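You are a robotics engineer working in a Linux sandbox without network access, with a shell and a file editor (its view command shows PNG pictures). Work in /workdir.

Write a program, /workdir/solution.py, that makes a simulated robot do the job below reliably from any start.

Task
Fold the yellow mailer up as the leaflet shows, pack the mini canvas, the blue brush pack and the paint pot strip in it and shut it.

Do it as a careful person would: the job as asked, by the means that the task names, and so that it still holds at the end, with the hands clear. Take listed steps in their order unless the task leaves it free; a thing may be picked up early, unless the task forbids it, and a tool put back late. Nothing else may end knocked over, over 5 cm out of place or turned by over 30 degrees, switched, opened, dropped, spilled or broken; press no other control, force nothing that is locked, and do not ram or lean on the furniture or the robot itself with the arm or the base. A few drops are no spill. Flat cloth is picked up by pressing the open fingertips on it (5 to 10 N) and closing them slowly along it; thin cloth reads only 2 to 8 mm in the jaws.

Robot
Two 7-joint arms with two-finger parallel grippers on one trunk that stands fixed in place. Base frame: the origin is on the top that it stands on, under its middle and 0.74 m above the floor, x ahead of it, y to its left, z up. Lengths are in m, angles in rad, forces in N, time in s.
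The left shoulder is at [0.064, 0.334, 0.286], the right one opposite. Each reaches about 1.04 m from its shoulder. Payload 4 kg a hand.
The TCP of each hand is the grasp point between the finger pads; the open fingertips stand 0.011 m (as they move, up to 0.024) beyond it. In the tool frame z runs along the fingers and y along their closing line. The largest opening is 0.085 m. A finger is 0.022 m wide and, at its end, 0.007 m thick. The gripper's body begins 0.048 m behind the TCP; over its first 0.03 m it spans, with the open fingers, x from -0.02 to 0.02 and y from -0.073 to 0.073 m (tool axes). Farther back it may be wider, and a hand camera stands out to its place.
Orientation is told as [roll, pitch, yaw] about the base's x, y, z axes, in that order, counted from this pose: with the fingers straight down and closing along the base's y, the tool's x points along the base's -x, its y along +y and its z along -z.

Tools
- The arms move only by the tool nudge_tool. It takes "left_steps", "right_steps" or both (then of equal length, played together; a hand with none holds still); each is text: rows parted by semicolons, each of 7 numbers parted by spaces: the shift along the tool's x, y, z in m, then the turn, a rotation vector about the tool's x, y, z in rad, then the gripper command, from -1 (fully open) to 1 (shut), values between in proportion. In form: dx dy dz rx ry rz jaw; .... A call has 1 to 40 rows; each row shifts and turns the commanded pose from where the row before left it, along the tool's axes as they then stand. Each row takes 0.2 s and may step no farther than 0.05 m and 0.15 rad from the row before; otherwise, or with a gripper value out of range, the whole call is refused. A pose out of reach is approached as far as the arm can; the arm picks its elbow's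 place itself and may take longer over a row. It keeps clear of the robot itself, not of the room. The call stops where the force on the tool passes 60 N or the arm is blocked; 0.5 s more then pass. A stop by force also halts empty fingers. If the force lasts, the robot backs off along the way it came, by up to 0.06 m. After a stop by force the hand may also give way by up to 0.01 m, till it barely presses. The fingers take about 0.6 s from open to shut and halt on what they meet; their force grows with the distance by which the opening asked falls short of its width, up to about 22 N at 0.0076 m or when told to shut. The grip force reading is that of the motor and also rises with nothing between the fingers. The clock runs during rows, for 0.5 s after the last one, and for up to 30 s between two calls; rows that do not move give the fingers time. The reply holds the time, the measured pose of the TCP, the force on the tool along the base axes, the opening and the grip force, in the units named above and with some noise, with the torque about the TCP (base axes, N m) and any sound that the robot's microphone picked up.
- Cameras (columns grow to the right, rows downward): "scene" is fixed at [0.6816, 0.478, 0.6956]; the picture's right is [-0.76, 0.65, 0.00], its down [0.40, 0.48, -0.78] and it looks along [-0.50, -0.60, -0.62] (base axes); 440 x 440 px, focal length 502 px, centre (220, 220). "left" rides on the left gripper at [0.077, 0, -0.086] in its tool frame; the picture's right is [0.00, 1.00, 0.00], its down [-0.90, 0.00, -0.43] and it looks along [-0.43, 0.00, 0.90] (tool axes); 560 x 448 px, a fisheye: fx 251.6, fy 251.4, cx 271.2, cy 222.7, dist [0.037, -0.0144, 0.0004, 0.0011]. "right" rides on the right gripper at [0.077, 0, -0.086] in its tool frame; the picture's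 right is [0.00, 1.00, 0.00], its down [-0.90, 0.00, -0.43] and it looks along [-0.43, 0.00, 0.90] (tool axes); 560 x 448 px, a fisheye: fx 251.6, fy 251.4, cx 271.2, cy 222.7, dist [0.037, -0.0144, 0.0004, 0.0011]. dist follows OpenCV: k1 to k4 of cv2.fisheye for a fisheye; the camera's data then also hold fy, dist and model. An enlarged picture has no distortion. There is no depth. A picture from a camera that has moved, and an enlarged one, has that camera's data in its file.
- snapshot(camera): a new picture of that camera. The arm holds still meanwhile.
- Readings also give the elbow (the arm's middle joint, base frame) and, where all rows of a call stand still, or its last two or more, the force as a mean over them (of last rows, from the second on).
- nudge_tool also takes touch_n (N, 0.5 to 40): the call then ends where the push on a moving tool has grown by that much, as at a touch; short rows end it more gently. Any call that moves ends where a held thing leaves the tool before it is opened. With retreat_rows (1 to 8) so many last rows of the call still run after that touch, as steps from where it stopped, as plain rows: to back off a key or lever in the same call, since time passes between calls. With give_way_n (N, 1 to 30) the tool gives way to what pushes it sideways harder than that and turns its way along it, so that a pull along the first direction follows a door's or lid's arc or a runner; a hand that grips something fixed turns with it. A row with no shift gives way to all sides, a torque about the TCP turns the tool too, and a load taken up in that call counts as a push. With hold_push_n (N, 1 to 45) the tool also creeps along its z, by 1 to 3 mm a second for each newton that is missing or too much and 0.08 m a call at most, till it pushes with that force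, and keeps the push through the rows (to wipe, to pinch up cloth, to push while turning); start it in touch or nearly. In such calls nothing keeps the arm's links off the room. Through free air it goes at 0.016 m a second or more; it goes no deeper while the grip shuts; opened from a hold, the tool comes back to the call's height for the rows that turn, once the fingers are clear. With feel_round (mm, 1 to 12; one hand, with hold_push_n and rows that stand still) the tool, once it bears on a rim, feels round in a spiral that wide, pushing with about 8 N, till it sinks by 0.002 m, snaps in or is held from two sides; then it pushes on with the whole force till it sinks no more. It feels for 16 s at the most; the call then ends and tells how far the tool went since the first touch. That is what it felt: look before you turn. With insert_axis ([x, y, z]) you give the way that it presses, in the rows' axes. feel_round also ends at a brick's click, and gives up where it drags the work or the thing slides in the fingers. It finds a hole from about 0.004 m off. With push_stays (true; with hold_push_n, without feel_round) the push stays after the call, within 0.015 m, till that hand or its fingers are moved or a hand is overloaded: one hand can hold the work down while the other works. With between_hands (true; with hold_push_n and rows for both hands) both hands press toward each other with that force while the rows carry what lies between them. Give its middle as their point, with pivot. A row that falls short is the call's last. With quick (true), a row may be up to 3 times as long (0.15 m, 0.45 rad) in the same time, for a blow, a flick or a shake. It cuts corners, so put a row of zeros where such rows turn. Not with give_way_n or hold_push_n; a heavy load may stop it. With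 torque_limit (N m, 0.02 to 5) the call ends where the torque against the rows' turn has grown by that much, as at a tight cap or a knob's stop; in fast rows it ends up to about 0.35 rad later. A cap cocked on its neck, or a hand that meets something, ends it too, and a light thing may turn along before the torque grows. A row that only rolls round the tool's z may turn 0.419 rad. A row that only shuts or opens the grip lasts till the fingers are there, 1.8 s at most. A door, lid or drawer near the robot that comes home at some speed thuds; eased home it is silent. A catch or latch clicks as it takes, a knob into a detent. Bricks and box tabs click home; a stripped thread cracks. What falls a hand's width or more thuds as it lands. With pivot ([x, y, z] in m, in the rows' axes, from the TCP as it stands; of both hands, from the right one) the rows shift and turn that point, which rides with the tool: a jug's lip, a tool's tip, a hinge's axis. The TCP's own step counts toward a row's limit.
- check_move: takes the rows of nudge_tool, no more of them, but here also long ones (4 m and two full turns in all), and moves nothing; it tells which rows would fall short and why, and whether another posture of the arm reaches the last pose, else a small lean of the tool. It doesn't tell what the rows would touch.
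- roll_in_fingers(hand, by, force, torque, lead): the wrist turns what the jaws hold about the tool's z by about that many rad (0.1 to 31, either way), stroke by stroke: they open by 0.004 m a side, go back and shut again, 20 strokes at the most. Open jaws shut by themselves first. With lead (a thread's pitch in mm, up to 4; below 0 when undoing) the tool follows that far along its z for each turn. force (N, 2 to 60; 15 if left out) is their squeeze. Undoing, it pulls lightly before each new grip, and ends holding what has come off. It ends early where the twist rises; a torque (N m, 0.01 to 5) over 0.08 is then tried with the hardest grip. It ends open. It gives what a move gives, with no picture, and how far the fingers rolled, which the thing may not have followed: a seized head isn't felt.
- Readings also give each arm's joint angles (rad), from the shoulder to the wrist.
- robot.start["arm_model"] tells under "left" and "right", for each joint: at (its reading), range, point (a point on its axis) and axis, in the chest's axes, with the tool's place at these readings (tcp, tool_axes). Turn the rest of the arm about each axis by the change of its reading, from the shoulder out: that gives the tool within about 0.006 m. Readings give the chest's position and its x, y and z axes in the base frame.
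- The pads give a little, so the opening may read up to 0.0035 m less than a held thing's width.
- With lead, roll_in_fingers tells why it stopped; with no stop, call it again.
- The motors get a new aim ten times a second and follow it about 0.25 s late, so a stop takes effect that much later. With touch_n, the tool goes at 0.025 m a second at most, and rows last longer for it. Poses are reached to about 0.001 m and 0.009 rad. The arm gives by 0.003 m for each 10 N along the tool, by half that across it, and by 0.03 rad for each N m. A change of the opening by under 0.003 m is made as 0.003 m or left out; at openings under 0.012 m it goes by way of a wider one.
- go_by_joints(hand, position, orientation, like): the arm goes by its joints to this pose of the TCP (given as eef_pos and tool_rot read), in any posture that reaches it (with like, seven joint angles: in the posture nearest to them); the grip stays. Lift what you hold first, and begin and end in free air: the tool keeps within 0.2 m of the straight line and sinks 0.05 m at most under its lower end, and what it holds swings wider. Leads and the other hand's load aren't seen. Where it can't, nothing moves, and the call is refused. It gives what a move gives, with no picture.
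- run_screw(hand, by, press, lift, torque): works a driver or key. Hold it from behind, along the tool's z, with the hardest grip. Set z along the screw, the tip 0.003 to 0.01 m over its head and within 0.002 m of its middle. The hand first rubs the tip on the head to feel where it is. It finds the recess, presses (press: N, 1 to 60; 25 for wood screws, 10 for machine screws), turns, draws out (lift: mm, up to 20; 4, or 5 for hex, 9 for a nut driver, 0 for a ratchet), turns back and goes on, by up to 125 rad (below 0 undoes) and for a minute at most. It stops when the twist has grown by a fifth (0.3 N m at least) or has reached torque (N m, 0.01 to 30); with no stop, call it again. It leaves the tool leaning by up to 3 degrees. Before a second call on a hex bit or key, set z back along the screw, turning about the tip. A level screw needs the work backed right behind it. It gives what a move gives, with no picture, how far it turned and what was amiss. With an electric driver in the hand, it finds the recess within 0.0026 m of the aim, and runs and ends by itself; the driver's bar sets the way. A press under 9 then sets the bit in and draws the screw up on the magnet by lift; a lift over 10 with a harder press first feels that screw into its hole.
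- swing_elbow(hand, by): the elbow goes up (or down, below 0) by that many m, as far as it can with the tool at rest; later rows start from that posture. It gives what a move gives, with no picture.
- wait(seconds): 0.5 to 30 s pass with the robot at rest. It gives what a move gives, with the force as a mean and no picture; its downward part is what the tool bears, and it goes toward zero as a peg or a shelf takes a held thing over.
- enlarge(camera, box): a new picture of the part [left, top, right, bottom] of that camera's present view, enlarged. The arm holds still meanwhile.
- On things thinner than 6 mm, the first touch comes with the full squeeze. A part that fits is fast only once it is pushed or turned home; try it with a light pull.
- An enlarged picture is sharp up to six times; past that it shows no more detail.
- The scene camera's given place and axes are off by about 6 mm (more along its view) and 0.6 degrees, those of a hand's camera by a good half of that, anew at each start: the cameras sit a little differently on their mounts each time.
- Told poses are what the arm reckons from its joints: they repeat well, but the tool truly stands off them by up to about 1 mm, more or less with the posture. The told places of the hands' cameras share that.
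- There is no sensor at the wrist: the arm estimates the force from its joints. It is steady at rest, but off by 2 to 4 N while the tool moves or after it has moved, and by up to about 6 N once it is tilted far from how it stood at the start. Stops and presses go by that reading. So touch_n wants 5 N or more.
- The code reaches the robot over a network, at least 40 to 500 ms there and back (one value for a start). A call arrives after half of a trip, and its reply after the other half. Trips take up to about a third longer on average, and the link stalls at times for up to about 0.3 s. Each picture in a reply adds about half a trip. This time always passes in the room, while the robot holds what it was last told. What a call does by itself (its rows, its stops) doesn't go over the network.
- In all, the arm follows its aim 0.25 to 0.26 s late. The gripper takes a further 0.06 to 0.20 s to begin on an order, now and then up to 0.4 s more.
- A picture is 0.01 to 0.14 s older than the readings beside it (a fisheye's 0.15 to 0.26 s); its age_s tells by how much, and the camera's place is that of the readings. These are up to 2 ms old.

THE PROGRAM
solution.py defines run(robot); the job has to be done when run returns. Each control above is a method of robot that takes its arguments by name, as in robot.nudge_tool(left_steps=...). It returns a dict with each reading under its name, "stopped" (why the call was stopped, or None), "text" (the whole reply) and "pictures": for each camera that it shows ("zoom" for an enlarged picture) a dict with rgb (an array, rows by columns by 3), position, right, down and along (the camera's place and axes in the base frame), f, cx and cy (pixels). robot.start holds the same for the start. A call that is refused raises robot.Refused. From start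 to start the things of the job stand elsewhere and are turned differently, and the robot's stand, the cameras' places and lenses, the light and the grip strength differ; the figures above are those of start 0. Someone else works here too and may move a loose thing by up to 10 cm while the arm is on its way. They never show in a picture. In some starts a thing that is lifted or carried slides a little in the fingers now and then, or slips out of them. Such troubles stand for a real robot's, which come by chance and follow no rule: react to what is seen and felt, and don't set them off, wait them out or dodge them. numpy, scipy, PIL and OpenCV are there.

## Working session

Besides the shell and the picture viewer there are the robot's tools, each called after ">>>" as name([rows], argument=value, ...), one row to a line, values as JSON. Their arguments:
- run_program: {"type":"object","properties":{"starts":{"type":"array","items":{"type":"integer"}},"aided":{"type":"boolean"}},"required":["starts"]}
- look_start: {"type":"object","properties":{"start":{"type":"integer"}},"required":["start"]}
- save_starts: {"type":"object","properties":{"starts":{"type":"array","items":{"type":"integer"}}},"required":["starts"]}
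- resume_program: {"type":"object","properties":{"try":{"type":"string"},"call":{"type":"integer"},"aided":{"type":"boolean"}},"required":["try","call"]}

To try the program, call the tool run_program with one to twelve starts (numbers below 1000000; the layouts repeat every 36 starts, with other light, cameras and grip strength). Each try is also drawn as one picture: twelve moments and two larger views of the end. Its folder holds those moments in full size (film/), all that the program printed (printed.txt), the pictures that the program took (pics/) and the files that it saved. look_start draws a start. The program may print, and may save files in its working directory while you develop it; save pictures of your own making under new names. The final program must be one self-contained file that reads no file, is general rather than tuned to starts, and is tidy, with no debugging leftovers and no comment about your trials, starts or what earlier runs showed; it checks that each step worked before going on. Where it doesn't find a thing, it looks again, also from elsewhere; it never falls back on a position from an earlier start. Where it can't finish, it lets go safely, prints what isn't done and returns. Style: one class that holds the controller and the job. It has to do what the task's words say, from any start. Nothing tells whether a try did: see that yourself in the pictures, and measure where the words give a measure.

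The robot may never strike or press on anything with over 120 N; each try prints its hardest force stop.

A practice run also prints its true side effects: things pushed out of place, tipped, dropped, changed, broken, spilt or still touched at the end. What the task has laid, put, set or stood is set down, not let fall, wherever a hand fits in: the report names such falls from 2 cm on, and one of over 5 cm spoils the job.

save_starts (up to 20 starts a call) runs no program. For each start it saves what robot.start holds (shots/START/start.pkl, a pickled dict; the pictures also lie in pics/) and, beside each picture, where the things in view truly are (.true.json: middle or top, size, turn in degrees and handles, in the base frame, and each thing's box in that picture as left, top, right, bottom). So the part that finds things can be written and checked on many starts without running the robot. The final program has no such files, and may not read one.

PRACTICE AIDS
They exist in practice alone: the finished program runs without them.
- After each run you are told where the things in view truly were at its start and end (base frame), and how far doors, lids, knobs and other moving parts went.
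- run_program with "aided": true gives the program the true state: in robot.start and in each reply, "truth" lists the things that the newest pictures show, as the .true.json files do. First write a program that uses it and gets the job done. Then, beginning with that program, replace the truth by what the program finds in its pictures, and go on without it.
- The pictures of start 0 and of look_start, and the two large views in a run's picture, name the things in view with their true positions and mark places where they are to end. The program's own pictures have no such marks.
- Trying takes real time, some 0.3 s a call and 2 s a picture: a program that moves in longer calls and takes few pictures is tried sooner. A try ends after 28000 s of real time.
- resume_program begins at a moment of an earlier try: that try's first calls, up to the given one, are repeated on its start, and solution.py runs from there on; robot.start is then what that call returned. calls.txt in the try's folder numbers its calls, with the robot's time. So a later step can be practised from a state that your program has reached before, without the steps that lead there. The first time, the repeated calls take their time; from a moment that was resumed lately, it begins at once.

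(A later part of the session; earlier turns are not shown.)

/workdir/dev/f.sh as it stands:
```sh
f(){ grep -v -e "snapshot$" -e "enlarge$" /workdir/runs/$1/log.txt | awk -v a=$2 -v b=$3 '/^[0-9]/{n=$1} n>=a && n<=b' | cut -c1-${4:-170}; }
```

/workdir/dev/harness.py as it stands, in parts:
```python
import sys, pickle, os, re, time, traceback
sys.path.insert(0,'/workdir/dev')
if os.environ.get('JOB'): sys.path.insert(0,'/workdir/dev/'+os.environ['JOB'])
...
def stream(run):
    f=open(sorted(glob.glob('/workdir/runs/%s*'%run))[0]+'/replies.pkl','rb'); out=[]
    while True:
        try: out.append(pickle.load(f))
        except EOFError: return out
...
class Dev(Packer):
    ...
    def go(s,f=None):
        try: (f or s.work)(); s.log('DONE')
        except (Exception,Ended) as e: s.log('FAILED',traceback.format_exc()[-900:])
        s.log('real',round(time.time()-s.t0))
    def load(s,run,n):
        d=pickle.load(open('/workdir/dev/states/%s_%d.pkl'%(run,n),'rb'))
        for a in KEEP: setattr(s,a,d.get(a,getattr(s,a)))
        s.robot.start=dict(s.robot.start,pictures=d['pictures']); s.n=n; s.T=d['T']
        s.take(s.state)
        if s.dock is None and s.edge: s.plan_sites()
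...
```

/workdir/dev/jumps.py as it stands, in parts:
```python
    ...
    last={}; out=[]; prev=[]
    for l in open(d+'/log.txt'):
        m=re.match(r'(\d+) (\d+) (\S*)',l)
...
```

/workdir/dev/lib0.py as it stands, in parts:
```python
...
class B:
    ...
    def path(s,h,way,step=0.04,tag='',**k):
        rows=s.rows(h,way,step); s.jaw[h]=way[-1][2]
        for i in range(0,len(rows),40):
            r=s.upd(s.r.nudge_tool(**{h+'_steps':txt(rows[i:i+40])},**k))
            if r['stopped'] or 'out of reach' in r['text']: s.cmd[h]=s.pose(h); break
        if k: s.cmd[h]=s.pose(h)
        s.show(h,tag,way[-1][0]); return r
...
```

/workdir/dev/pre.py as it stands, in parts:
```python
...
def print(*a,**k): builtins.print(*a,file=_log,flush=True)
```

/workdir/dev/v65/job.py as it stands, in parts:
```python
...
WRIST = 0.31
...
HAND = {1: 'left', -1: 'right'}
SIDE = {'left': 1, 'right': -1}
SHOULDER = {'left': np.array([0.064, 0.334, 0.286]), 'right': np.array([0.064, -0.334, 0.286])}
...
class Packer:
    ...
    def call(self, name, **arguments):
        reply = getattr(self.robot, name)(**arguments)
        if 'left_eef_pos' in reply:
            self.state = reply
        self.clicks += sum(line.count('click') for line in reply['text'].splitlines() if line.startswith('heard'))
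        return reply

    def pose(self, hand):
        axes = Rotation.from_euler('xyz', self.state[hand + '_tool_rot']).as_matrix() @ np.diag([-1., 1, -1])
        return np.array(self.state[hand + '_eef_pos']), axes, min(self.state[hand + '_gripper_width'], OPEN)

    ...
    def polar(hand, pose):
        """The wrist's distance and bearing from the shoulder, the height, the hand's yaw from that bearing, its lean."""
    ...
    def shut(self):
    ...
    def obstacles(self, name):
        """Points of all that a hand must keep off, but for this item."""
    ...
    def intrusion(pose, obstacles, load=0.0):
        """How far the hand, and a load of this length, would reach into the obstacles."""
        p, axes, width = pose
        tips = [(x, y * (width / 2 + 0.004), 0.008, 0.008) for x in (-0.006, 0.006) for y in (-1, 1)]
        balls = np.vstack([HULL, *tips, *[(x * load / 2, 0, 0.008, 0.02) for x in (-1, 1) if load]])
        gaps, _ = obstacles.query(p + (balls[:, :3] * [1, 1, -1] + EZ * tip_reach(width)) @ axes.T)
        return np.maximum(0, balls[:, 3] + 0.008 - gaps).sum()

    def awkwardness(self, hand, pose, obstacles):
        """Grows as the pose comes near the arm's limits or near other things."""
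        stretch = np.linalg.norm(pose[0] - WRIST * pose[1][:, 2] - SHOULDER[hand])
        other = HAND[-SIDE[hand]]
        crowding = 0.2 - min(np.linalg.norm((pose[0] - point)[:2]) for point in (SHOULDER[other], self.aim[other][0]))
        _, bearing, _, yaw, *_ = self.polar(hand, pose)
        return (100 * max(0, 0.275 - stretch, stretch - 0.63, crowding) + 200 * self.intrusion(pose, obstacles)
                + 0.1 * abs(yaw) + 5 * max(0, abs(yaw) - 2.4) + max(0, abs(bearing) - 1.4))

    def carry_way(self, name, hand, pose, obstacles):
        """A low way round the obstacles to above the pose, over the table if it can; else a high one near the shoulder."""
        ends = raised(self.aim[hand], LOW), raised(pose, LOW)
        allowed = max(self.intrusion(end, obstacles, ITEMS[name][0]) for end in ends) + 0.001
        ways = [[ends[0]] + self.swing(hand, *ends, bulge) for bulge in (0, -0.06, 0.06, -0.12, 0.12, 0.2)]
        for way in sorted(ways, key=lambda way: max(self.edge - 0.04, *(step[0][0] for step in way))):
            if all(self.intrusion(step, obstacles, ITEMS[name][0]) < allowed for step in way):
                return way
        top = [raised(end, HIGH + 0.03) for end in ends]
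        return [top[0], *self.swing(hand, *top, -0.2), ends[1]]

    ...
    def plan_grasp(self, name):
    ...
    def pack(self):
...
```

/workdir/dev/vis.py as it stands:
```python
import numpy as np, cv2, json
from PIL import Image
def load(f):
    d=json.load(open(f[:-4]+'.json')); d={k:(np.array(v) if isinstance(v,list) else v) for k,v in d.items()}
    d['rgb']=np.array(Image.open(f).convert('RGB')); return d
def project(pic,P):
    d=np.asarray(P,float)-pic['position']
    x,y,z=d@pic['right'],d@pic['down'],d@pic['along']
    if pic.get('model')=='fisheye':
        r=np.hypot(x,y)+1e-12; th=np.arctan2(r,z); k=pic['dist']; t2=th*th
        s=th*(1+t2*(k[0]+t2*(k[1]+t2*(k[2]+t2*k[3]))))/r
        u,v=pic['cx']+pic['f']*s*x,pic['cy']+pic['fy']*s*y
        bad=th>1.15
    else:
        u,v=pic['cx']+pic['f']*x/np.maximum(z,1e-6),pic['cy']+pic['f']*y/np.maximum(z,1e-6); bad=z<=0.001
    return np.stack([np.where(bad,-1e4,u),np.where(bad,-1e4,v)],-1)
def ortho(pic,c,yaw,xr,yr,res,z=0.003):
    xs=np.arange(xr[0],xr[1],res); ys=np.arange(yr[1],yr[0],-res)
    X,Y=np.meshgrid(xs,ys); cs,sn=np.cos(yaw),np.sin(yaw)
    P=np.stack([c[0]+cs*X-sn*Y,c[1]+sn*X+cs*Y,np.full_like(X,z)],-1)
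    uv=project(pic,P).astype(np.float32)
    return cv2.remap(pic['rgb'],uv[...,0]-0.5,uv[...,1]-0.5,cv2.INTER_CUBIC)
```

View /tmp/m.png

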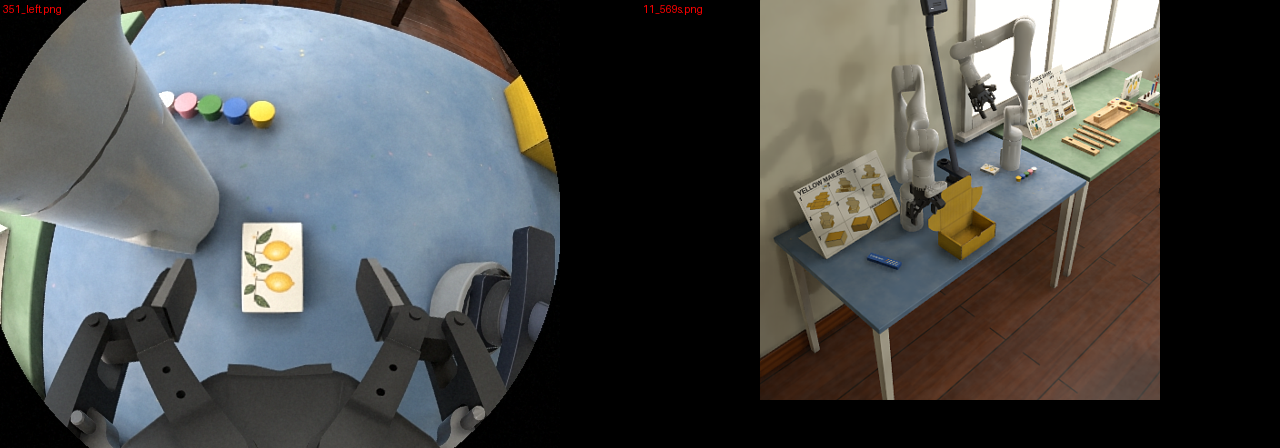

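```bash
cd /workdir; cat dev/layouts.py | head -40; ls shots | wc -l; grep -H "^CHOSE" runs/06[0-5]*/log.txt | grep "((" | grep -v "((0, 0, 0),)" | grep -v "((3.14[0-9]*, 0, 0),)" | sed 's/runs\///; s/\/log.txt//; s/3.141592653589793/pi/' | cut -c1-110
```

```text
import sys,pickle; sys.path.insert(0,'dev')
from vis import *
res=0.0035; xr=(-0.85,0.85); yr=(-0.3,0.7)
tiles=[]
for s in range(36):
    d=pickle.load(open(f'shots/{s}/start.pkl','rb'))
    acc=None
    for c in ('scene','left','right'):
        o=ortho(d['pictures'][c],(0,0),-np.pi/2,xr,yr,res,0)
        if acc is None: acc=o
        else:
            o16=o.astype(int)
            m=((o16[...,2]>o16[...,0]+10)|((o16[...,0]>o16[...,2]+70)&(o16[...,1]>o16[...,2]+50)))|(acc.sum(-1)==0)
            acc[m]=o[m]
    acc=np.ascontiguousarray(acc)
    def px(x,y): return int((-y-xr[0])/res),int((yr[1]-x)/res)
    for p in ((0,0),(0.06,0.33),(0.06,-0.33)): cv2.circle(acc,px(*p),int(0.046/res),(255,0,0),1)
    cv2.putText(acc,str(s),(5,20),0,0.7,(255,255,255),2)
    tiles.append(acc)
for k in range(2):
    T=tiles[k*18:k*18+18]+[tiles[0]*0]*2
    Image.fromarray(np.vstack([np.hstack(T[i*4:i*4+4]) for i in range(5)])).save(f'/tmp/m{k}.png')
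36
064_start105:CHOSE right [ 0.089 -0.567  0.029] ((0, -15, 0),) n 14 top 0.32
064_start108:CHOSE right [0.065 0.104 0.023] ((0, 0, -20),) n 31 top 0.32
064_start108:CHOSE right [0.065 0.104 0.023] ((0, 0, -20),) n 31 top 0.32
064_start108:CHOSE left [0.086 0.044 0.026] ((pi, -15, 20),) n 28 top 0.32
064_start108:CHOSE left [0.085 0.042 0.026] ((pi, -15, 20),) n 28 top 0.32
064_start108:CHOSE right [0.089 0.041 0.026] ((0, 25, 0),) n 26 top 0.32
064_start111:CHOSE left [0.148 0.222 0.025] ((0, 45, 0),) n 38 top 0.32
064_start125:CHOSE right [ 0.313 -0.282  0.026] ((pi, -15, 0),) n 16 top 0.32
064_start125:CHOSE left [0.176 0.44  0.028] ((0, 35, 0),) n 23 top 0.32
064_start125:CHOSE left [0.173 0.442 0.028] ((pi, 35, 0),) n 23 top 0.32
064_start125:CHOSE left [0.173 0.44  0.028] ((0, 35, 0),) n 23 top 0.32
064_start126:CHOSE left [0.026 0.191 0.026] ((pi, 35, 0),) n 52 top 0.32
064_start128:CHOSE right [0.263 0.307 0.026] ((0, 15, 0),) n 35 top 0.32
065_start145:CHOSE left [0.179 0.31  0.026] ((0, 35, 0),) n 24 top 0.32
065_start145:CHOSE left [0.179 0.31  0.026] ((0, 35, 0),) n 24 top 0.32
065_start145:CHOSE left [0.098 0.175 0.029] ((0, 25, 0),) n 50 top 0.32
065_start161:CHOSE right [ 0.314 -0.281  0.026] ((pi, -15, 0),) n 17 top 0.32
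065_start161:CHOSE left [0.172 0.441 0.028] ((0, 35, 0),) n 23 top 0.32
065_start161:CHOSE left [0.162 0.575 0.028] ((0, -15, 0),) n 12 top 0.32
065_start169:CHOSE left [0.161 0.204 0.026] ((pi, -15, 0),) n 23 top 0.32
065_start169:CHOSE left [0.16  0.204 0.026] ((pi, -15, 0),) n 23 top 0.32
065_start170:CHOSE left [0.057 0.176 0.026] ((pi, 35, 0),) n 48 top 0.32
065_start171:CHOSE left [0.072 0.578 0.026] ((0, -15, 0),) n 17 top 0.32
065_start172:CHOSE left [0.05  0.177 0.026] ((pi, 35, 0),) n 50 top 0.32
065_start172:CHOSE right [ 0.149 -0.563  0.028] ((0, -15, 0),) n 28 top 0.32
065_start173:CHOSE left [0.005 0.221 0.026] ((0, 35, 0),) n 44 top 0.32
065_start176:CHOSE left [0.123 0.217 0.026] ((0, 35, 0),) n 34 top 0.32
065_start178:CHOSE right [ 0.216 -0.512  0.028] ((pi, -15, 0),) n 20 top 0.32
```

```bash
cd /workdir; cat > dev/back.py <<'E'
import sys; sys.path.insert(0,'/workdir/dev')
from harness import *
for d in sorted(glob.glob('/workdir/runs/%s*'%sys.argv[1])):
    st=stream(d.split('/')[-1]); out=''
    for h in ('left','right'):
        W=[];E=[]
        for i,e in enumerate(st):
            r=e[1]
            if 'left_eef_pos' not in r: continue
            ax=Rotation.from_euler('xyz', r[h+'_tool_rot']).as_matrix() @ np.diag([-1., 1, -1])
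            p=np.array(r[h+'_eef_pos']); W.append((*(p-0.31*ax[:,2]),i)); E.append((*r[h+'_elbow'],i))
        w=min(W);e=min(E)
        out+=' | %s wrist %s elbow %s'%(h[0],np.round(w,2),np.round(e,2))
    print(d.split('/')[-1],re.sub(' +',' ',out))
E
python dev/back.py 06[45]; python - <<'E'
import json,glob
for s in range(36):
    T={}
    for f in glob.glob(f'/workdir/shots/{s}/**/*.true.json',recursive=True):
        j=json.load(open(f)); 
        for t in (j if isinstance(j,list) else j.get('things',j)):
            T[t['name']]=t
    print(s,' '.join('%s(%.2f %.2f %d)'%(n.split()[1],*T[n]['centre'][:2],T[n]['yaw']) for n in ('mini canvas','blue brush pack','paint pot strip') if n in T))
E
```

```text
064_start105  | l wrist [ 0.2 0.62 0.63 389. ] elbow [ 0.04 0.55 0.64 339. ] | r wrist [ 0.14 -0.7 0.45 436. ] elbow [ -0.08 -0.33 0.68 486. ]
064_start108  | l wrist [ 0.16 0.02 0.62 326. ] elbow [ 0.04 0.34 0.71 50. ] | r wrist [ 0.06 0.1 0.63 316. ] elbow [ -0.08 -0.34 0.68 446. ]
064_start110  | l wrist [ 0.19 -0.13 0.34 61. ] elbow [ 0.09 0.24 0.7 447. ] | r wrist [ 0.08 0.14 0.36 308. ] elbow [ -0.09 -0.27 0.68 398. ]
064_start111  | l wrist [ 0.17 -0.03 0.29 306. ] elbow [ -0.02 0.06 0.6 310. ] | r wrist [ 0.19 -0.6 0.43 343. ] elbow [ -0.08 -0.3 0.68 413. ]
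064_start114  | l wrist [ 0.08 -0.19 0.33 51. ] elbow [ 0.03 0.31 0.7 80. ] | r wrist [ 0.2 -0.62 0.63 416. ] elbow [ -0.09 -0.27 0.68 512. ]
064_start117  | l wrist [ 0.19 -0.15 0.51 69. ] elbow [ 0.06 0.35 0.71 350. ] | r wrist [ 0.2 0.2 0.35 330. ] elbow [ -0.07 -0.34 0.68 456. ]
064_start125  | l wrist [ 0.05 -0.18 0.34 63. ] elbow [ 0.04 0.33 0.71 73. ] | r wrist [ 0.2 -0.59 0.4 465. ] elbow [ -0.08 -0.27 0.68 480. ]
064_start126  | l wrist [ 0.13 0.06 0.28 318. ] elbow [ 0.06 0.34 0.71 327. ] | r wrist [ 0.2 -0.59 0.45 404. ] elbow [ -0.09 -0.3 0.68 423. ]
064_start127  | l wrist [ 0.2 0.11 0.45 417. ] elbow [ 0.04 0.33 0.71 91. ] | r wrist [ 0.09 0.07 0.33 61. ] elbow [ -0.08 -0.28 0.68 411. ]
064_start128  | l wrist [ 0.19 0.11 0.4 486. ] elbow [ 0.04 0.33 0.71 362. ] | r wrist [ 0.19 0.16 0.38 66. ] elbow [ -0.09 -0.29 0.68 475. ]
064_start129  | l wrist [ 0.01 -0.13 0.36 73. ] elbow [ 0.04 0.34 0.71 319. ] | r wrist [ 0.2 -0.62 0.63 33. ] elbow [ -0.08 -0.34 0.68 489. ]
064_start130  | l wrist [ 0.19 0.11 0.4 418. ] elbow [ 0.09 0.36 0.71 14. ] | r wrist [ 0.11 0.08 0.34 362. ] elbow [ -0.09 -0.3 0.68 407. ]
065_start145  | l wrist [ 0.17 0.06 0.33 351. ] elbow [ -0.02 0.16 0.66 359. ] | r wrist [ 0.18 0.21 0.43 300. ] elbow [ -0.09 -0.32 0.68 410. ]
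065_start161  | l wrist [ 0.05 -0.18 0.33 62. ] elbow [ 0.04 0.33 0.71 72. ] | r wrist [ 0.2 -0.62 0.63 429. ] elbow [ -0.08 -0.32 0.68 520. ]
065_start167  | l wrist [ 0.19 -0.15 0.34 83. ] elbow [ 0.04 0.34 0.71 111. ] | r wrist [ 0.19 -0.59 0.4 428. ] elbow [ -0.09 -0.29 0.68 442. ]
065_start169  | l wrist [ 0.19 0.11 0.4 429. ] elbow [ -0.04 0.32 0.69 318. ] | r wrist [ 0.13 0.09 0.63 60. ] elbow [ -0.09 -0.27 0.67 418. ]
065_start170  | l wrist [ 0.13 0.04 0.28 319. ] elbow [ -0.05 0.05 0.58 316. ] | r wrist [ 0.2 -0.59 0.45 399. ] elbow [ -0.08 -0.27 0.68 417. ]
065_start171  | l wrist [ 0.06 0.66 0.42 370. ] elbow [ 0.04 0.55 0.64 364. ] | r wrist [ 0.2 -0.59 0.45 456. ] elbow [ -0.09 -0.27 0.68 474. ]
065_start172  | l wrist [ 0.17 0.05 0.28 299. ] elbow [ 0.06 0.34 0.71 219. ] | r wrist [ 0.09 -0.63 0.35 334. ] elbow [ -0.08 -0.36 0.68 416. ]
065_start173  | l wrist [ -0.17 0.19 0.58 314. ] elbow [ -0.2 0.39 0.61 309. ] | r wrist [ 0.27 0.04 0.63 24. ] elbow [ 0.07 -0.33 0.71 288. ]
065_start175  | l wrist [ 0.18 -0.16 0.51 80. ] elbow [ 0.03 0.32 0.71 72. ] | r wrist [ 0.13 0.16 0.33 41. ] elbow [ -0.09 -0.3 0.68 440. ]
065_start176  | l wrist [ 0.15 0.04 0.3 330. ] elbow [ 0.04 0.49 0.68 341. ] | r wrist [ 0.2 -0.59 0.45 418. ] elbow [ -0.09 -0.29 0.68 437. ]
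065_start178  | l wrist [ 0.18 -0.09 0.34 39. ] elbow [ 0.09 0.36 0.7 23. ] | r wrist [ 0.09 0.16 0.34 345. ] elbow [ -0.08 -0.32 0.68 387. ]
065_start179  | l wrist [ 0.19 0.11 0.4 450. ] elbow [ 0.09 0.36 0.7 100. ] | r wrist [ 0.2 -0.59 0.45 420. ] elbow [ -0.08 -0.36 0.68 439. ]
0 canvas(0.07 0.10 143) brush(0.24 -0.53 -179) pot(0.29 0.20 -57)
1 canvas(0.17 0.30 -151) brush(0.23 -0.55 88) pot(0.10 0.17 122)
2 canvas(0.08 0.14 119) brush(0.28 -0.58 30) pot(0.34 0.20 -103)
3 canvas(0.13 0.21 -150) brush(0.19 -0.60 57) pot(0.24 0.23 -94)
4 canvas(0.43 -0.13 -9) brush(0.21 0.65 -137) pot(0.07 -0.23 178)
5 canvas(0.23 -0.15 -129) brush(0.22 0.53 21) pot(0.04 -0.15 -147)
6 canvas(0.09 -0.19 -38) brush(0.10 0.70 -152) pot(0.21 -0.19 110)
7 canvas(0.32 0.19 -138) brush(0.19 -0.63 108) pot(0.04 0.13 -30)
8 canvas(0.01 0.15 63) brush(0.23 -0.57 86) pot(0.28 0.13 -149)
9 canvas(0.20 0.20 70) brush(0.27 -0.56 125) pot(0.37 0.17 -100)
10 canvas(0.10 0.19 57) brush(0.27 -0.67 23) pot(0.35 0.04 76)
11 canvas(0.00 0.14 43) brush(0.22 -0.55 -84) pot(0.28 0.20 174)
12 canvas(0.26 0.25 4) brush(0.14 -0.54 -34) pot(0.17 0.25 -93)
13 canvas(0.24 -0.25 165) brush(0.04 0.64 139) pot(0.12 -0.16 -125)
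14 canvas(0.19 -0.30 80) brush(0.17 0.42 23) pot(0.03 -0.16 86)
15 canvas(0.26 -0.20 -127) brush(0.24 0.53 -34) pot(0.10 -0.16 -74)
16 canvas(0.21 0.06 8) brush(0.27 -0.68 -42) pot(0.36 0.20 38)
17 canvas(0.31 -0.28 -124) brush(0.17 0.43 -88) pot(0.04 -0.17 -41)
18 canvas(0.01 0.20 -51) brush(0.27 -0.55 155) pot(0.28 0.18 167)
19 canvas(0.09 0.07 -94) brush(0.25 -0.64 -137) pot(0.35 0.21 149)
20 canvas(0.25 0.01 117) brush(0.21 -0.65 41) pot(0.30 0.12 19)
21 canvas(0.24 -0.20 -85) brush(0.04 0.64 31) pot(0.03 -0.14 134)
22 canvas(0.35 0.01 66) brush(0.27 -0.66 -1) pot(0.12 0.09 -129)
23 canvas(0.35 0.12 -86) brush(0.31 -0.56 -169) pot(0.39 0.26 90)
24 canvas(-0.00 0.20 -159) brush(0.30 -0.43 -155) pot(0.25 0.21 128)
25 canvas(0.16 0.21 128) brush(0.16 -0.72 -36) pot(0.13 0.02 48)
26 canvas(0.04 0.18 -39) brush(0.33 -0.43 91) pot(0.35 0.30 -9)
27 canvas(0.07 0.57 98) brush(0.29 -0.26 76) pot(0.36 0.36 23)
28 canvas(0.04 0.18 -48) brush(0.15 -0.56 -132) pot(0.25 0.22 78)
29 canvas(0.02 0.22 10) brush(0.15 -0.57 -159) pot(0.17 0.32 88)
30 canvas(0.06 0.16 -119) brush(0.32 -0.51 75) pot(0.29 0.17 -70)
31 canvas(0.13 0.16 -170) brush(0.30 -0.53 -13) pot(0.26 0.15 -35)
32 canvas(0.12 0.23 98) brush(0.23 -0.55 25) pot(0.32 0.16 -165)
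33 canvas(0.35 -0.40 148) brush(0.21 0.23 123) pot(0.07 -0.55 -44)
34 canvas(0.30 0.24 157) brush(0.21 -0.51 101) pot(0.07 0.15 6)
35 canvas(0.34 0.20 -130) brush(0.23 -0.56 56) pot(0.25 0.04 -154)
```

```bash
cd /workdir; python - <<'E'
import re
s=open('dev/job.py').read()
old=s[s.index('    def awkwardness'):s.index('    def carry_way')]
new='''    def awkwardness(self, hand, pose, obstacles):
        """Grows as the pose comes near the arm's limits, near other things or behind the robot, where nothing is mapped."""
        wrist, other = pose[0] - WRIST * pose[1][:, 2], HAND[-SIDE[hand]]
        stretch = np.linalg.norm(wrist - SHOULDER[hand])
        crowding = 0.2 - min(np.linalg.norm((pose[0] - point)[:2]) for point in (SHOULDER[other], self.aim[other][0]))
        _, bearing, _, yaw, *_ = self.polar(hand, pose)
        return (100 * max(0, 0.275 - stretch, stretch - 0.63, crowding)
                + 200 * (self.intrusion(pose, obstacles) + max(0, -0.02 - wrist[0]))
                + 0.1 * abs(yaw) + 5 * max(0, abs(yaw) - 2.4) + max(0, abs(bearing) - 1.4))

'''
open('dev/job.py','w').write(s.replace(old,new))
E
cat dev/state.py; NOCHEAT=1 JOB=v65 python dev/state.py 065_start173 306; ls dev/states | tail -3
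```

```text
import sys,os; sys.path.insert(0,'/workdir/dev')
from harness import *
run=sys.argv[1]; ns=[int(a) for a in sys.argv[2:]]
os.makedirs("/tmp/rep"+run,exist_ok=True); os.chdir("/tmp/rep"+run)
class D(Dev):
    def call(s,name,**k):
        if s.n in ns:
            pickle.dump(dict({a:getattr(s,a,None) for a in KEEP},T=s.T,pictures=s.robot.start['pictures']),open('/workdir/dev/states/%s_%d.pkl'%(run,s.n),'wb'))
        return super().call(name,**k)
s=D(None,run,max(ns)); s.cheat='truth' in s.robot.start and not os.environ.get('NOCHEAT'); s.go()
os.system('tail -4 log.txt')
                    ^^^^^^^^^^^^^
harness.Ended

real 37
survey_063_start78.pkl
survey_063_start93.pkl
surveys.pkl
```

```bash
cd /workdir; cat > /tmp/b.py <<'E'
import sys,os; sys.path.insert(0,'/workdir/dev'); os.chdir('/tmp')
from harness import *
s=Dev(None,'065_start173',0); s.load('065_start173',306)
s.state=stream('065_start173')[306][1]
print(s.items)
def ch(plans):
    for k,(h,w,st) in zip(range(12),plans):
        p=w[-1]; ob=s.obstacles('mini canvas'); print(h,st,'wrist',p[0]-0.31*p[1][:,2],'cost %.1f intr %.1f'%(s.awkwardness(h,p,ob),200*s.intrusion(p,ob)))
s.choose=ch
s.plan_grasp('mini canvas')
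E
python /tmp/b.py
```

```text
{'mini canvas': array([0.017 , 0.2226, 0.1745]), 'blue brush pack': array([ 0.1565, -0.5669,  3.4907]), 'paint pot strip': array([0.1765, 0.3163, 1.4923])}
right (0, 0, 0) wrist [0.017  0.2226 0.3334] cost 8.3 intr 0.0
right (3.141592653589793, 0, 0) wrist [0.017  0.2226 0.3334] cost 8.3 intr 0.0
left (3.141592653589793, 45, -20) wrist [0.2471 0.182  0.2444] cost 6.1 intr 1.4
right (3.141592653589793, 0, 20) wrist [0.017  0.2226 0.3334] cost 8.4 intr 0.0
right (3.141592653589793, 0, -20) wrist [0.017  0.2226 0.3334] cost 10.4 intr 2.1
right (0, 0, -20) wrist [0.017  0.2226 0.3334] cost 10.4 intr 2.1
right (3.141592653589793, 45, -20) wrist [0.2471 0.182  0.2444] cost 9.7 intr 1.4
right (0, -15, 0) wrist [0.1012 0.2374 0.325 ] cost 12.2 intr 3.8
right (3.141592653589793, 15, 0) wrist [0.1012 0.2374 0.325 ] cost 12.2 intr 3.8
left (3.141592653589793, 35, -20) wrist [0.2036 0.1897 0.28  ] cost 10.7 intr 2.4
right (3.141592653589793, 35, -20) wrist [0.2036 0.1897 0.28  ] cost 10.7 intr 2.4
right (3.141592653589793, 15, -20) wrist [0.1012 0.2078 0.325 ] cost 11.7 intr 3.4
```

```bash
cd /workdir; grep -H "MEASURE lid" runs/06[345]*/log.txt | sed 's/runs\///; s/\/log.txt:MEASURE//' | cut -c1-150; cat > solution.py <<'E'
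import sys; sys.path.insert(0,'/workdir/dev')
from harness import *
def run(robot):
    s=Dev(robot); s.load('065_start173',306)
    def f(): s.pack(); s.shut()
    s.go(f)
E
```

```text
064_start105 lid 89 true 91.4 [3, 18815, 18533, 15669, 9040, 6684, 6865, 5480, 3337, 1359, 0, 3, 0, 3]
064_start105 lid 88 true 91.4 [7, 12632, 12514, 11362, 9069, 7463, 5814, 3876, 1674, 537, 0, 1, 1, 1]
064_start108 lid 91 true 91.2 [6, 25590, 23763, 19560, 10362, 8098, 8000, 6204, 3659, 912, 6, 4, 0, 568]
064_start108 lid 86 true 91.2 [7, 19431, 18824, 15793, 10732, 6878, 5486, 3687, 1907, 435, 7, 0, 27, 239]
064_start110 lid 90 true 91.2 [0, 29207, 24402, 18841, 8791, 6240, 6690, 5356, 3367, 1025, 0, 6, 2, 258]
064_start110 lid 92 true 91.2 [0, 19330, 17551, 14354, 9633, 5945, 4563, 2940, 1447, 255, 0, 0, 0, 4]
064_start111 lid 90 true 91.1 [3, 29701, 24718, 18850, 10744, 10662, 10906, 8926, 5826, 2108, 0, 8, 12, 520]
064_start111 lid 90 true 91.1 [0, 22672, 19628, 15475, 12962, 11057, 9272, 7456, 4899, 1997, 0, 0, 16, 344]
064_start114 lid 88 true 91.2 [12, 17940, 15737, 12027, 4537, 3682, 4466, 4002, 2673, 940, 1, 1, 0, 41]
064_start114 lid 88 true 91.2 [10, 6952, 6220, 5325, 3923, 3457, 3085, 2206, 1077, 385, 0, 2, 2, 5]
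064_start117 lid 88 true 91.2 [0, 26643, 20164, 14716, 7371, 4906, 5965, 5645, 4199, 1711, 0, 13, 16, 290]
064_start117 lid 89 true 91.2 [0, 12474, 9224, 6978, 4301, 2885, 2192, 1808, 1369, 606, 0, 0, 0, 0]
064_start125 lid 89 true 91.2 [47, 20652, 19676, 16026, 8041, 6731, 6931, 6143, 4330, 1747, 8, 0, 0, 80]
064_start125 lid 89 true 91.2 [28, 13378, 12095, 9958, 7308, 5713, 4322, 3379, 2220, 901, 7, 0, 0, 0]
064_start126 lid 89 true 91.2 [50, 20384, 18558, 15838, 8799, 8100, 9175, 6973, 4218, 1390, 36, 0, 254, 798]
064_start126 lid 91 true 91.2 [0, 13795, 13118, 11596, 10057, 8951, 7884, 4638, 2391, 788, 0, 0, 347, 700]
064_start127 lid 91 true 91.2 [1, 26302, 22677, 17263, 7495, 5063, 4983, 4240, 2826, 908, 0, 13, 15, 251]
064_start127 lid 92 true 91.2 [0, 21420, 19858, 16102, 10332, 5754, 3673, 2341, 1121, 153, 0, 0, 0, 0]
064_start128 lid 90 true 91.2 [0, 29752, 24581, 18339, 8662, 8312, 8532, 6656, 4059, 1212, 0, 13, 12, 63]
064_start128 lid 92 true 91.2 [0, 14587, 13636, 11743, 9530, 8220, 6575, 4494, 2423, 614, 0, 0, 0, 26]
064_start129 lid 88 true 91.2 [36, 18585, 15702, 11720, 4258, 3814, 4599, 4068, 2576, 921, 41, 48, 45, 0]
064_start129 lid 88 true 91.2 [0, 6674, 5900, 4361, 2370, 1319, 993, 673, 395, 75, 0, 0, 0, 3]
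064_start130 lid 91 true 91.2 [109, 29500, 23882, 19536, 12663, 9227, 9686, 8252, 5483, 1927, 116, 76, 0, 315]
064_start130 lid 92 true 91.2 [42, 22581, 19232, 14089, 10140, 7014, 5522, 4301, 2703, 798, 50, 23, 0, 21]
065_start145 lid 90 true 91.2 [10, 24614, 19733, 13714, 4434, 3517, 2653, 1750, 818, 182, 10, 14, 0, 245]
065_start145 lid 92 true 91.2 [6, 20465, 17039, 12502, 7136, 5049, 3751, 2389, 1106, 166, 6, 0, 0, 0]
065_start161 lid 92 true 91.2 [0, 22219, 20017, 15973, 8222, 8370, 7977, 6105, 3660, 1259, 3, 4, 3, 5]
065_start161 lid 85 true 91.2 [46, 12351, 12470, 11263, 9123, 7574, 5905, 3757, 1874, 561, 0, 0, 0, 0]
065_start167 lid 88 true 91.2 [15, 19419, 19461, 18032, 11626, 9657, 9417, 7394, 4688, 1586, 0, 18, 55, 481]
065_start167 lid 92 true 91.2 [1, 17239, 18931, 18269, 13449, 9156, 7365, 5090, 2833, 828, 0, 1, 42, 327]
065_start169 lid 91 true 91.1 [99, 27413, 21180, 17412, 10210, 8200, 8374, 7283, 4786, 1593, 110, 57, 0, 207]
065_start169 lid 91 true 91.1 [73, 18983, 14478, 10418, 7182, 5314, 4529, 3731, 2372, 737, 73, 44, 12, 0]
065_start170 lid 91 true 91.2 [55, 26058, 20039, 12903, 4920, 4628, 5402, 4787, 3284, 1080, 58, 32, 0, 299]
065_start170 lid 85 true 91.2 [30, 17831, 15436, 11352, 7759, 5920, 4428, 2895, 1407, 235, 22, 9, 4, 0]
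065_start171 lid 90 true 91.1 [39, 27173, 24002, 18120, 8123, 5671, 6119, 5063, 3191, 1025, 39, 17, 0, 365]
065_start171 lid 87 true 91.1 [24, 21916, 19320, 14931, 9326, 5657, 4476, 2979, 1522, 286, 21, 7, 0, 0]
065_start172 lid 90 true 91.2 [0, 23904, 19808, 14867, 5978, 3326, 2396, 1463, 652, 59, 0, 14, 14, 352]
065_start172 lid 92 true 91.2 [0, 22950, 19533, 14631, 8719, 4268, 3174, 1988, 906, 119, 1, 0, 0, 1]
065_start175 lid 92 true 91.1 [10, 29888, 24777, 18741, 10379, 8921, 8955, 7072, 4377, 1241, 0, 20, 12, 335]
065_start175 lid 92 true 91.1 [0, 15965, 11041, 7823, 6395, 5590, 4840, 3652, 2211, 552, 0, 0, 0, 16]
065_start176 lid 91 true 91.2 [0, 28266, 24888, 19442, 9340, 6257, 6083, 4923, 3048, 810, 0, 15, 11, 220]
065_start176 lid 92 true 91.2 [0, 22840, 21245, 16881, 11197, 6557, 4556, 2986, 1469, 270, 0, 0, 0, 19]
065_start178 lid 91 true 91.1 [10, 25986, 21427, 15711, 6070, 4050, 4833, 4085, 2570, 639, 10, 4, 0, 260]
065_start178 lid 92 true 91.1 [2, 21274, 18311, 13477, 7454, 4972, 3724, 2353, 1110, 145, 3, 0, 0, 0]
065_start179 lid 91 true 91.3 [0, 27257, 24007, 18527, 8537, 5840, 5029, 4192, 2754, 776, 0, 3, 9, 293]
065_start179 lid 92 true 91.3 [0, 21218, 19825, 15895, 10629, 6488, 3980, 2573, 1275, 217, 0, 0, 0, 22]
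```

>>> resume_program(try="065_start173", call=306, aided=true)

```text
start 173: the program ran to its end; ended at 681 s after 67 calls; force stops 0; side effects: none; picture: runs/066_start173/film.png
truly, at the start (base frame, m): yellow mailer middle [0.283, -0.069, 0.002], turned 115.0 degrees; mini canvas middle [0.016, 0.223, 0.008], turned 10.0 degrees; yellow mailer inside top [0.28, -0.071, 0.003], turned 115.0 degrees; blue brush pack middle [0.155, -0.568, 0.008], turned -159.0 degrees; paint pot strip middle [0.172, 0.319, 0.009], turned 88.0 degrees; yellow mailer left inner wall middle [0.378, -0.27, 0.002], turned to 0.0 degrees (shut 90.0, open 0.0); yellow mailer right front ear middle [0.319, 0.09, 0.002], turned to -0.0 degrees (shut 90.0, open 0.0); yellow mailer left wall top middle [0.361, -0.234, 0.002], turned to 0.0 degrees (shut 90.0, open 0.0); yellow mailer front wall middle [0.375, -0.026, 0.002], turned to 0.0 degrees (shut 90.0, open 0.0); yellow mailer left outer wall middle [0.344, -0.197, 0.002], turned to -0.0 degrees (shut 90.0, open 0.0); yellow mailer left front ear middle [0.429, -0.143, 0.002], turned to -0.0 degrees (shut 90.0, open 0.0); yellow mailer right outer wall middle [0.223, 0.058, 0.002], turned to -0.0 degrees (shut 90.0, open 0.0); yellow mailer left back ear middle [0.248, -0.229, 0.002], turned to 0.0 degrees (shut 90.0, open 0.0); yellow mailer right wall top middle [0.205, 0.095, 0.002], turned to 0.0 degrees (shut 90.0, open 0.0); yellow mailer right inner wall middle [0.188, 0.131, 0.002], turned to 0.0 degrees (shut 90.0, open 0.0); yellow mailer left lid wing middle [0.152, -0.264, 0.002], turned to 0.0 degrees (shut 90.0, open 0.0)
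truly, at the end (base frame, m): yellow mailer middle [0.301, -0.24, 0.002], turned 90.0 degrees; mini canvas middle [0.302, -0.238, 0.011], turned 180.0 degrees; yellow mailer inside top [0.297, -0.24, 0.003], turned 90.0 degrees; blue brush pack middle [0.282, -0.686, 0.008], turned -45.0 degrees; paint pot strip middle [0.172, 0.319, 0.009], turned 88.0 degrees; yellow mailer left lid wing middle [0.236, -0.36, 0.139], turned to 0.2 degrees (shut 90.0, open 0.0); yellow mailer left wall top middle [0.301, -0.34, 0.076], turned to 92.7 degrees (shut 90.0, open 0.0); canvas ledge middle [0.206, 0.735, 0.011], turned 0.0 degrees; yellow mailer left outer wall middle [0.301, -0.344, 0.039], turned to 89.6 degrees (shut 90.0, open 0.0); yellow mailer left inner wall middle [0.301, -0.336, 0.039], turned to 86.8 degrees (shut 90.0, open 0.0); yellow mailer tuck flap middle [0.234, -0.24, 0.235], turned to -0.0 degrees (shut 90.0, open 0.0); yellow mailer lid middle [0.235, -0.24, 0.139], turned to 0.0 degrees (shut 90.0, open 0.0)
truly, parts that move: yellow mailer left inner wall turns from 90 (shut) to 0 (open) degrees: 0 at the start, 0 to 110.5 on the way, 86.8 at the end; yellow mailer right front ear turns from 90 (shut) to 0 (open) degrees: -0 at the start, -25.6 to 154.8 on the way, 89.6 at the end; yellow mailer left wall top turns from 90 (shut) to 0 (open) degrees: 0 at the start, 0 to 93.7 on the way, 92.7 at the end; yellow mailer front wall turns from 90 (shut) to 0 (open) degrees: 0 at the start, 0 to 145.9 on the way, 89.9 at the end; yellow mailer left outer wall turns from 90 (shut) to 0 (open) degrees: -0 at the start, -0 to 90.9 on the way, 89.6 at the end; yellow mailer left front ear turns from 90 (shut) to 0 (open) degrees: -0 at the start, -25.6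 to 153.8 on the way, 89.6 at the end; yellow mailer right outer wall turns from 90 (shut) to 0 (open) degrees: -0 at the start, -0 to 91.3 on the way, 89.6 at the end; yellow mailer left back ear turns from 90 (shut) to 0 (open) degrees: 0 at the start, 0 to 165.9 on the way, 89.6 at the end
```

```bash
cd /workdir; . dev/f.sh; f 066_start173 306 400 230
```

```text
307 553 hover<withdraw R tip[-300 -80 308] e[0 0 -1] F[2 1 -1] w85.0 lwt=93 lfe=90 low=90 liw=87 lbe=90 fw=90 bw=89 box(301, -240, 90, 0) canvas[16 223 8 10 0] brush[155 -568 8 -159 0] pot[172 319 9 88 0]
308 558 hover<withdraw L tip[300 -80 309] e[0 -2 0] F[0 0 1] w85.0 rwt=92 rfe=90 row=90 riw=88
309 560 unwind<hover go_by_joints left [0.3 0.3 -0.5 1.5 0.2 1.4 -0.8] -> [0.7 0.3 -0. 1.5 0. 1.4 -0.7]
310 564 hover<park L tip[759 -48 309] e[-1 0 0] F[0 -1 2] w85.0
311 567 unwind<hover go_by_joints left [-0.2 0.1 0.4 1.7 -0. 1.3 0.6] -> [-0.6 0.1 -0.1 1.7 0. 1.3 0.6]
312 568 hover<park R tip[-280 -49 309] e[0 0 0] F[1 0 -1] w85.0
313 568 reaches<choose check_move ['right hand would fall short: row 14, 15, 16 (row 14: the arm would meet the other arm; short by 0.056 m and 0.0 rad; no clear posture reaches the last pose from here; it does with the tool turne
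314 568 reaches<choose check_move ['right hand would fall short: row 14, 15, 16 (row 14: the arm would meet the other arm; short by 0.053 m and 0.14 rad; another posture of the arm reaches the last pose)']
315 568 reaches<choose check_move ["left hand would fall short: row 11, 12, 13, 14 (row 11: the arm would meet the robot's body; short by 0.006 m and 0.035 rad; no clear posture reaches the last pose from here; it does with the to
316 568 reaches<choose check_move ['every row is in reach']
CHOSE right [0.017 0.223 0.023] ((3.141592653589793, 0, 20),) n 32 top 0.32
317 576 pick<pack R tip[462 281 105] e[0 -4 -3] F[1 1 -2] w85.0 rbe=90
FIND mini canvas 1.35 [ 17. 224.  10.] [1. 1. 0.]
319 578 pick<pack R tip[463 281 32] e[0 -4 -3] F[0 1 -2] w85.0
320 579 pick<pack R tip[463 280 9] e[-1 -4 -3] F[1 0 0] w85.0
321 581 grip<pick R tip[463 281 2] e[0 -4 -3] F[0 0 2] w63.1
322 582 pick<pack R tip[463 281 21] e[0 -4 -4] F[1 0 -2] w63.1 canvas[16 223 27 12 0]
323 582 reaches<choose check_move ['every row is in reach']
CHOSE right [0.14  0.135 0.32 ] (array([0.14  , 0.135 , 4.7124]),) n 19 top 0.32
324 588 put_aside<pack R tip[374 157 49] e[-1 -4 -3] F[1 1 -1] w63.1 canvas[145 139 54 -107 0]
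325 589 set_down<put_aside R tip[374 158 14] e[0 -4 -3] F[1 0 -1] w63.1 canvas[145 139 20 -107 1]
326 591 set_down<put_aside R tip[374 158 2] e[0 -4 3] F[1 0 0] w62.5 STOP stopped in row 5 (right hand): the force on the tool changed by as much as was asked; the commanded pose now l canvas[145 139 8 -106 0]
327 592 grip<set_down R tip[374 158 7] e[0 0 0] F[1 0 -1] w79.6
328 593 rise<set_down R tip[374 158 137] e[0 0 1] F[0 1 -2] w79.6
329 595 rise<hover R tip[373 157 306] e[-1 0 0] F[0 0 -2] w79.6
330 600 hover<park R tip[-281 -47 310] e[-1 3 1] F[1 1 -2] w85.0
331 603 unwind<hover go_by_joints right [-0.2 0.1 0.4 1.7 -0. 1.3 0.6] -> [-0.7 0.1 -0.1 1.7 0. 1.3 0.6]
332 603 reaches<choose check_move ['every row is in reach']
CHOSE right [0.14  0.135 0.023] ((3.141592653589793, 0, 0),) n 29 top 0.32
333 610 pick<pack R tip[375 159 111] e[1 -3 2] F[0 1 -1] w85.0
FIND mini canvas 1.36 [145. 138. 255.] [ 0. -1.  0.]
335 612 rise<hover R tip[375 160 311] e[0 -2 2] F[1 2 -3] w85.0
336 618 hover<park R tip[-280 -50 313] e[0 0 4] F[1 1 -2] w85.0
337 618 reaches<choose check_move ['every row is in reach']
CHOSE right [0.145 0.138 0.023] ((3.141592653589793, 0, 0),) n 29 top 0.32
338 625 pick<pack R tip[379 155 108] e[1 -1 -1] F[1 0 -1] w85.0
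FIND mini canvas 1.36 [145. 138. 255.] [ 0. -1.  0.]
340 627 pick<pack R tip[379 155 33] e[1 -1 -1] F[2 0 -2] w85.0
341 629 pick<pack R tip[379 155 11] e[1 -1 -1] F[1 0 -2] w85.0
342 631 grip<pick R tip[379 155 2] e[1 -1 -1] F[2 0 -2] w53.9
343 632 pick<pack R tip[379 155 23] e[1 -1 0] F[1 0 -2] w53.9 canvas[146 138 29 -106 0]
FIT put_in<pack<f 349 [ 1.6  1.3 -0.1] 
347 637 put_in<pack R tip[270 -12 49] e[0 -2 0] F[2 1 -1] w53.9 canvas[311 31 55 179 1]
FIT put_in<pack<f 352 [ 1.4  1.3 -0.1] 
351 640 put_in<pack R tip[0 -3 94] e[0 -1 0] F[1 0 -1] w53.9 canvas[301 -239 100 179 0]
352 641 set_down<put_in R tip[0 -2 17] e[0 -1 -1] F[1 1 -2] w53.9 canvas[301 -239 23 180 0]
353 643 set_down<put_in R tip[0 -4 5] e[0 -2 5] F[1 2 -1] w53.9 STOP stopped in row 5 (right hand): the force on the tool changed by as much as was asked; the commanded pose now l canvas[302 -238 11 180 0]
354 644 grip<set_down R tip[0 -3 7] e[0 0 0] F[1 1 -2] w62.0
355 645 rise<set_down R tip[0 -3 131] e[0 1 0] F[1 0 -2] w62.0
FIND mini canvas 1.34 [ 303. -239.  178.] [ 1. -1. -2.]
357 647 rise<hover R tip[0 -3 301] e[0 0 0] F[1 2 -3] w62.0
358 650 hover<park R tip[-282 -52 309] e[0 -1 0] F[1 0 -2] w85.0
359 650 reaches<choose check_move ['every row is in reach']
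CHOSE right [ 0.166 -0.564  0.029] ((0, 25, 0),) n 27 top 0.32
360 657 pick<pack R tip[-328 141 104] e[0 0 0] F[0 0 -1] w64.0
FIND blue brush pack 1.59 [ 156. -567.  202.] [2. 1. 0.]
FIND blue brush pack 0.99 [ 155. -568.  202.] [ 0. -0.  0.]
362 660 pick<pack R tip[-327 141 35] e[0 0 0] F[-1 1 -1] w64.0
363 661 pick<pack R tip[-328 140 13] e[0 0 0] F[1 1 -1] w64.0
364 662 grip<pick R tip[-329 143 8] e[0 0 0] F[1 1 -1] w33.7
365 663 pick<pack R tip[-328 142 28] e[0 -1 1] F[1 2 -2] w33.7 brush[156 -567 29 -159 0]
366 663 reaches<choose check_move ['every row is in reach']
CHOSE right [ 0.273 -0.678  0.32 ] (array([ 0.28  , -0.685 ,  5.4978]),) n 24 top 0.32
367 672 put_aside<pack R tip[-447 18 50] e[0 -1 1] F[1 1 -2] w33.7 brush[282 -686 50 -46 0]
368 672 set_down<put_aside R tip[-446 18 20] e[0 -1 0] F[1 1 -2] w33.7 brush[282 -686 20 -45 0]
369 674 set_down<put_aside R tip[-446 18 8] e[0 -1 6] F[0 1 0] w33.7 STOP stopped in row 5 (right hand): the force on the tool changed by as much as was asked; the commanded pose now l brush[282 -686 8 -45 0]
370 675 grip<set_down R tip[-445 19 12] e[0 0 0] F[0 1 -1] w59.6
371 678 rise<set_down R tip[-444 19 133] e[1 0 0] F[1 1 -2] w59.6
372 680 rise<hover R tip[-446 19 303] e[-1 -1 0] F[0 0 -2] w59.6
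373 682 hover<park R tip[-407 -3 309] e[-123 51 -1] F[0 1 -1] w85.0 ['right hand out of reach, approached as far as the arm can: row 3 (row 3: joint 5 at its end (1 is at the shoulder); short by 0.02 m and 0.122 rad)']
FAILED (); s.shut()
             ~~~~~~^^
  File "/workdir/dev/job.py", line 1144, in pack
    hand, hold, awry = self.pick(name)
                       ~~~~~~~~~^^^^^^
  File "/workdir/dev/job.py", line 1025, in pick
    self.both(self.park)
    ~~~~~~~~~^^^^^^^^^^^
  File "/workdir/dev/job.py", line 436, in both
    leave(hand)
    ~~~~~^^^^^^
  File "/workdir/dev/job.py", line 427, in park
    self.hover(hand, 0.35, SIDE[hand] * 0.52)
    ~~~~~~~~~~^^^^^^^^^^^^^^^^^^^^^^^^^^^^^^^
  File "/workdir/dev/job.py", line 423, in hover
    self.travel(hand, pose, height)
    ~~~~~~~~~~~^^^^^^^^^^^^^^^^^^^^
  File "/workdir/dev/job.py", line 396, in travel
    self.move(hand, self.descent(hand, pose, over))
    ~~~~~~~~~^^^^^^^^^^^^^^^^^^^^^^^^^^^^^^^^^^^^^^
  File "/workdir/dev/job.py", line 328, in move
    raise RuntimeError('the %s hand fell short' % hand)
RuntimeError: the right hand fell short

real 108
```

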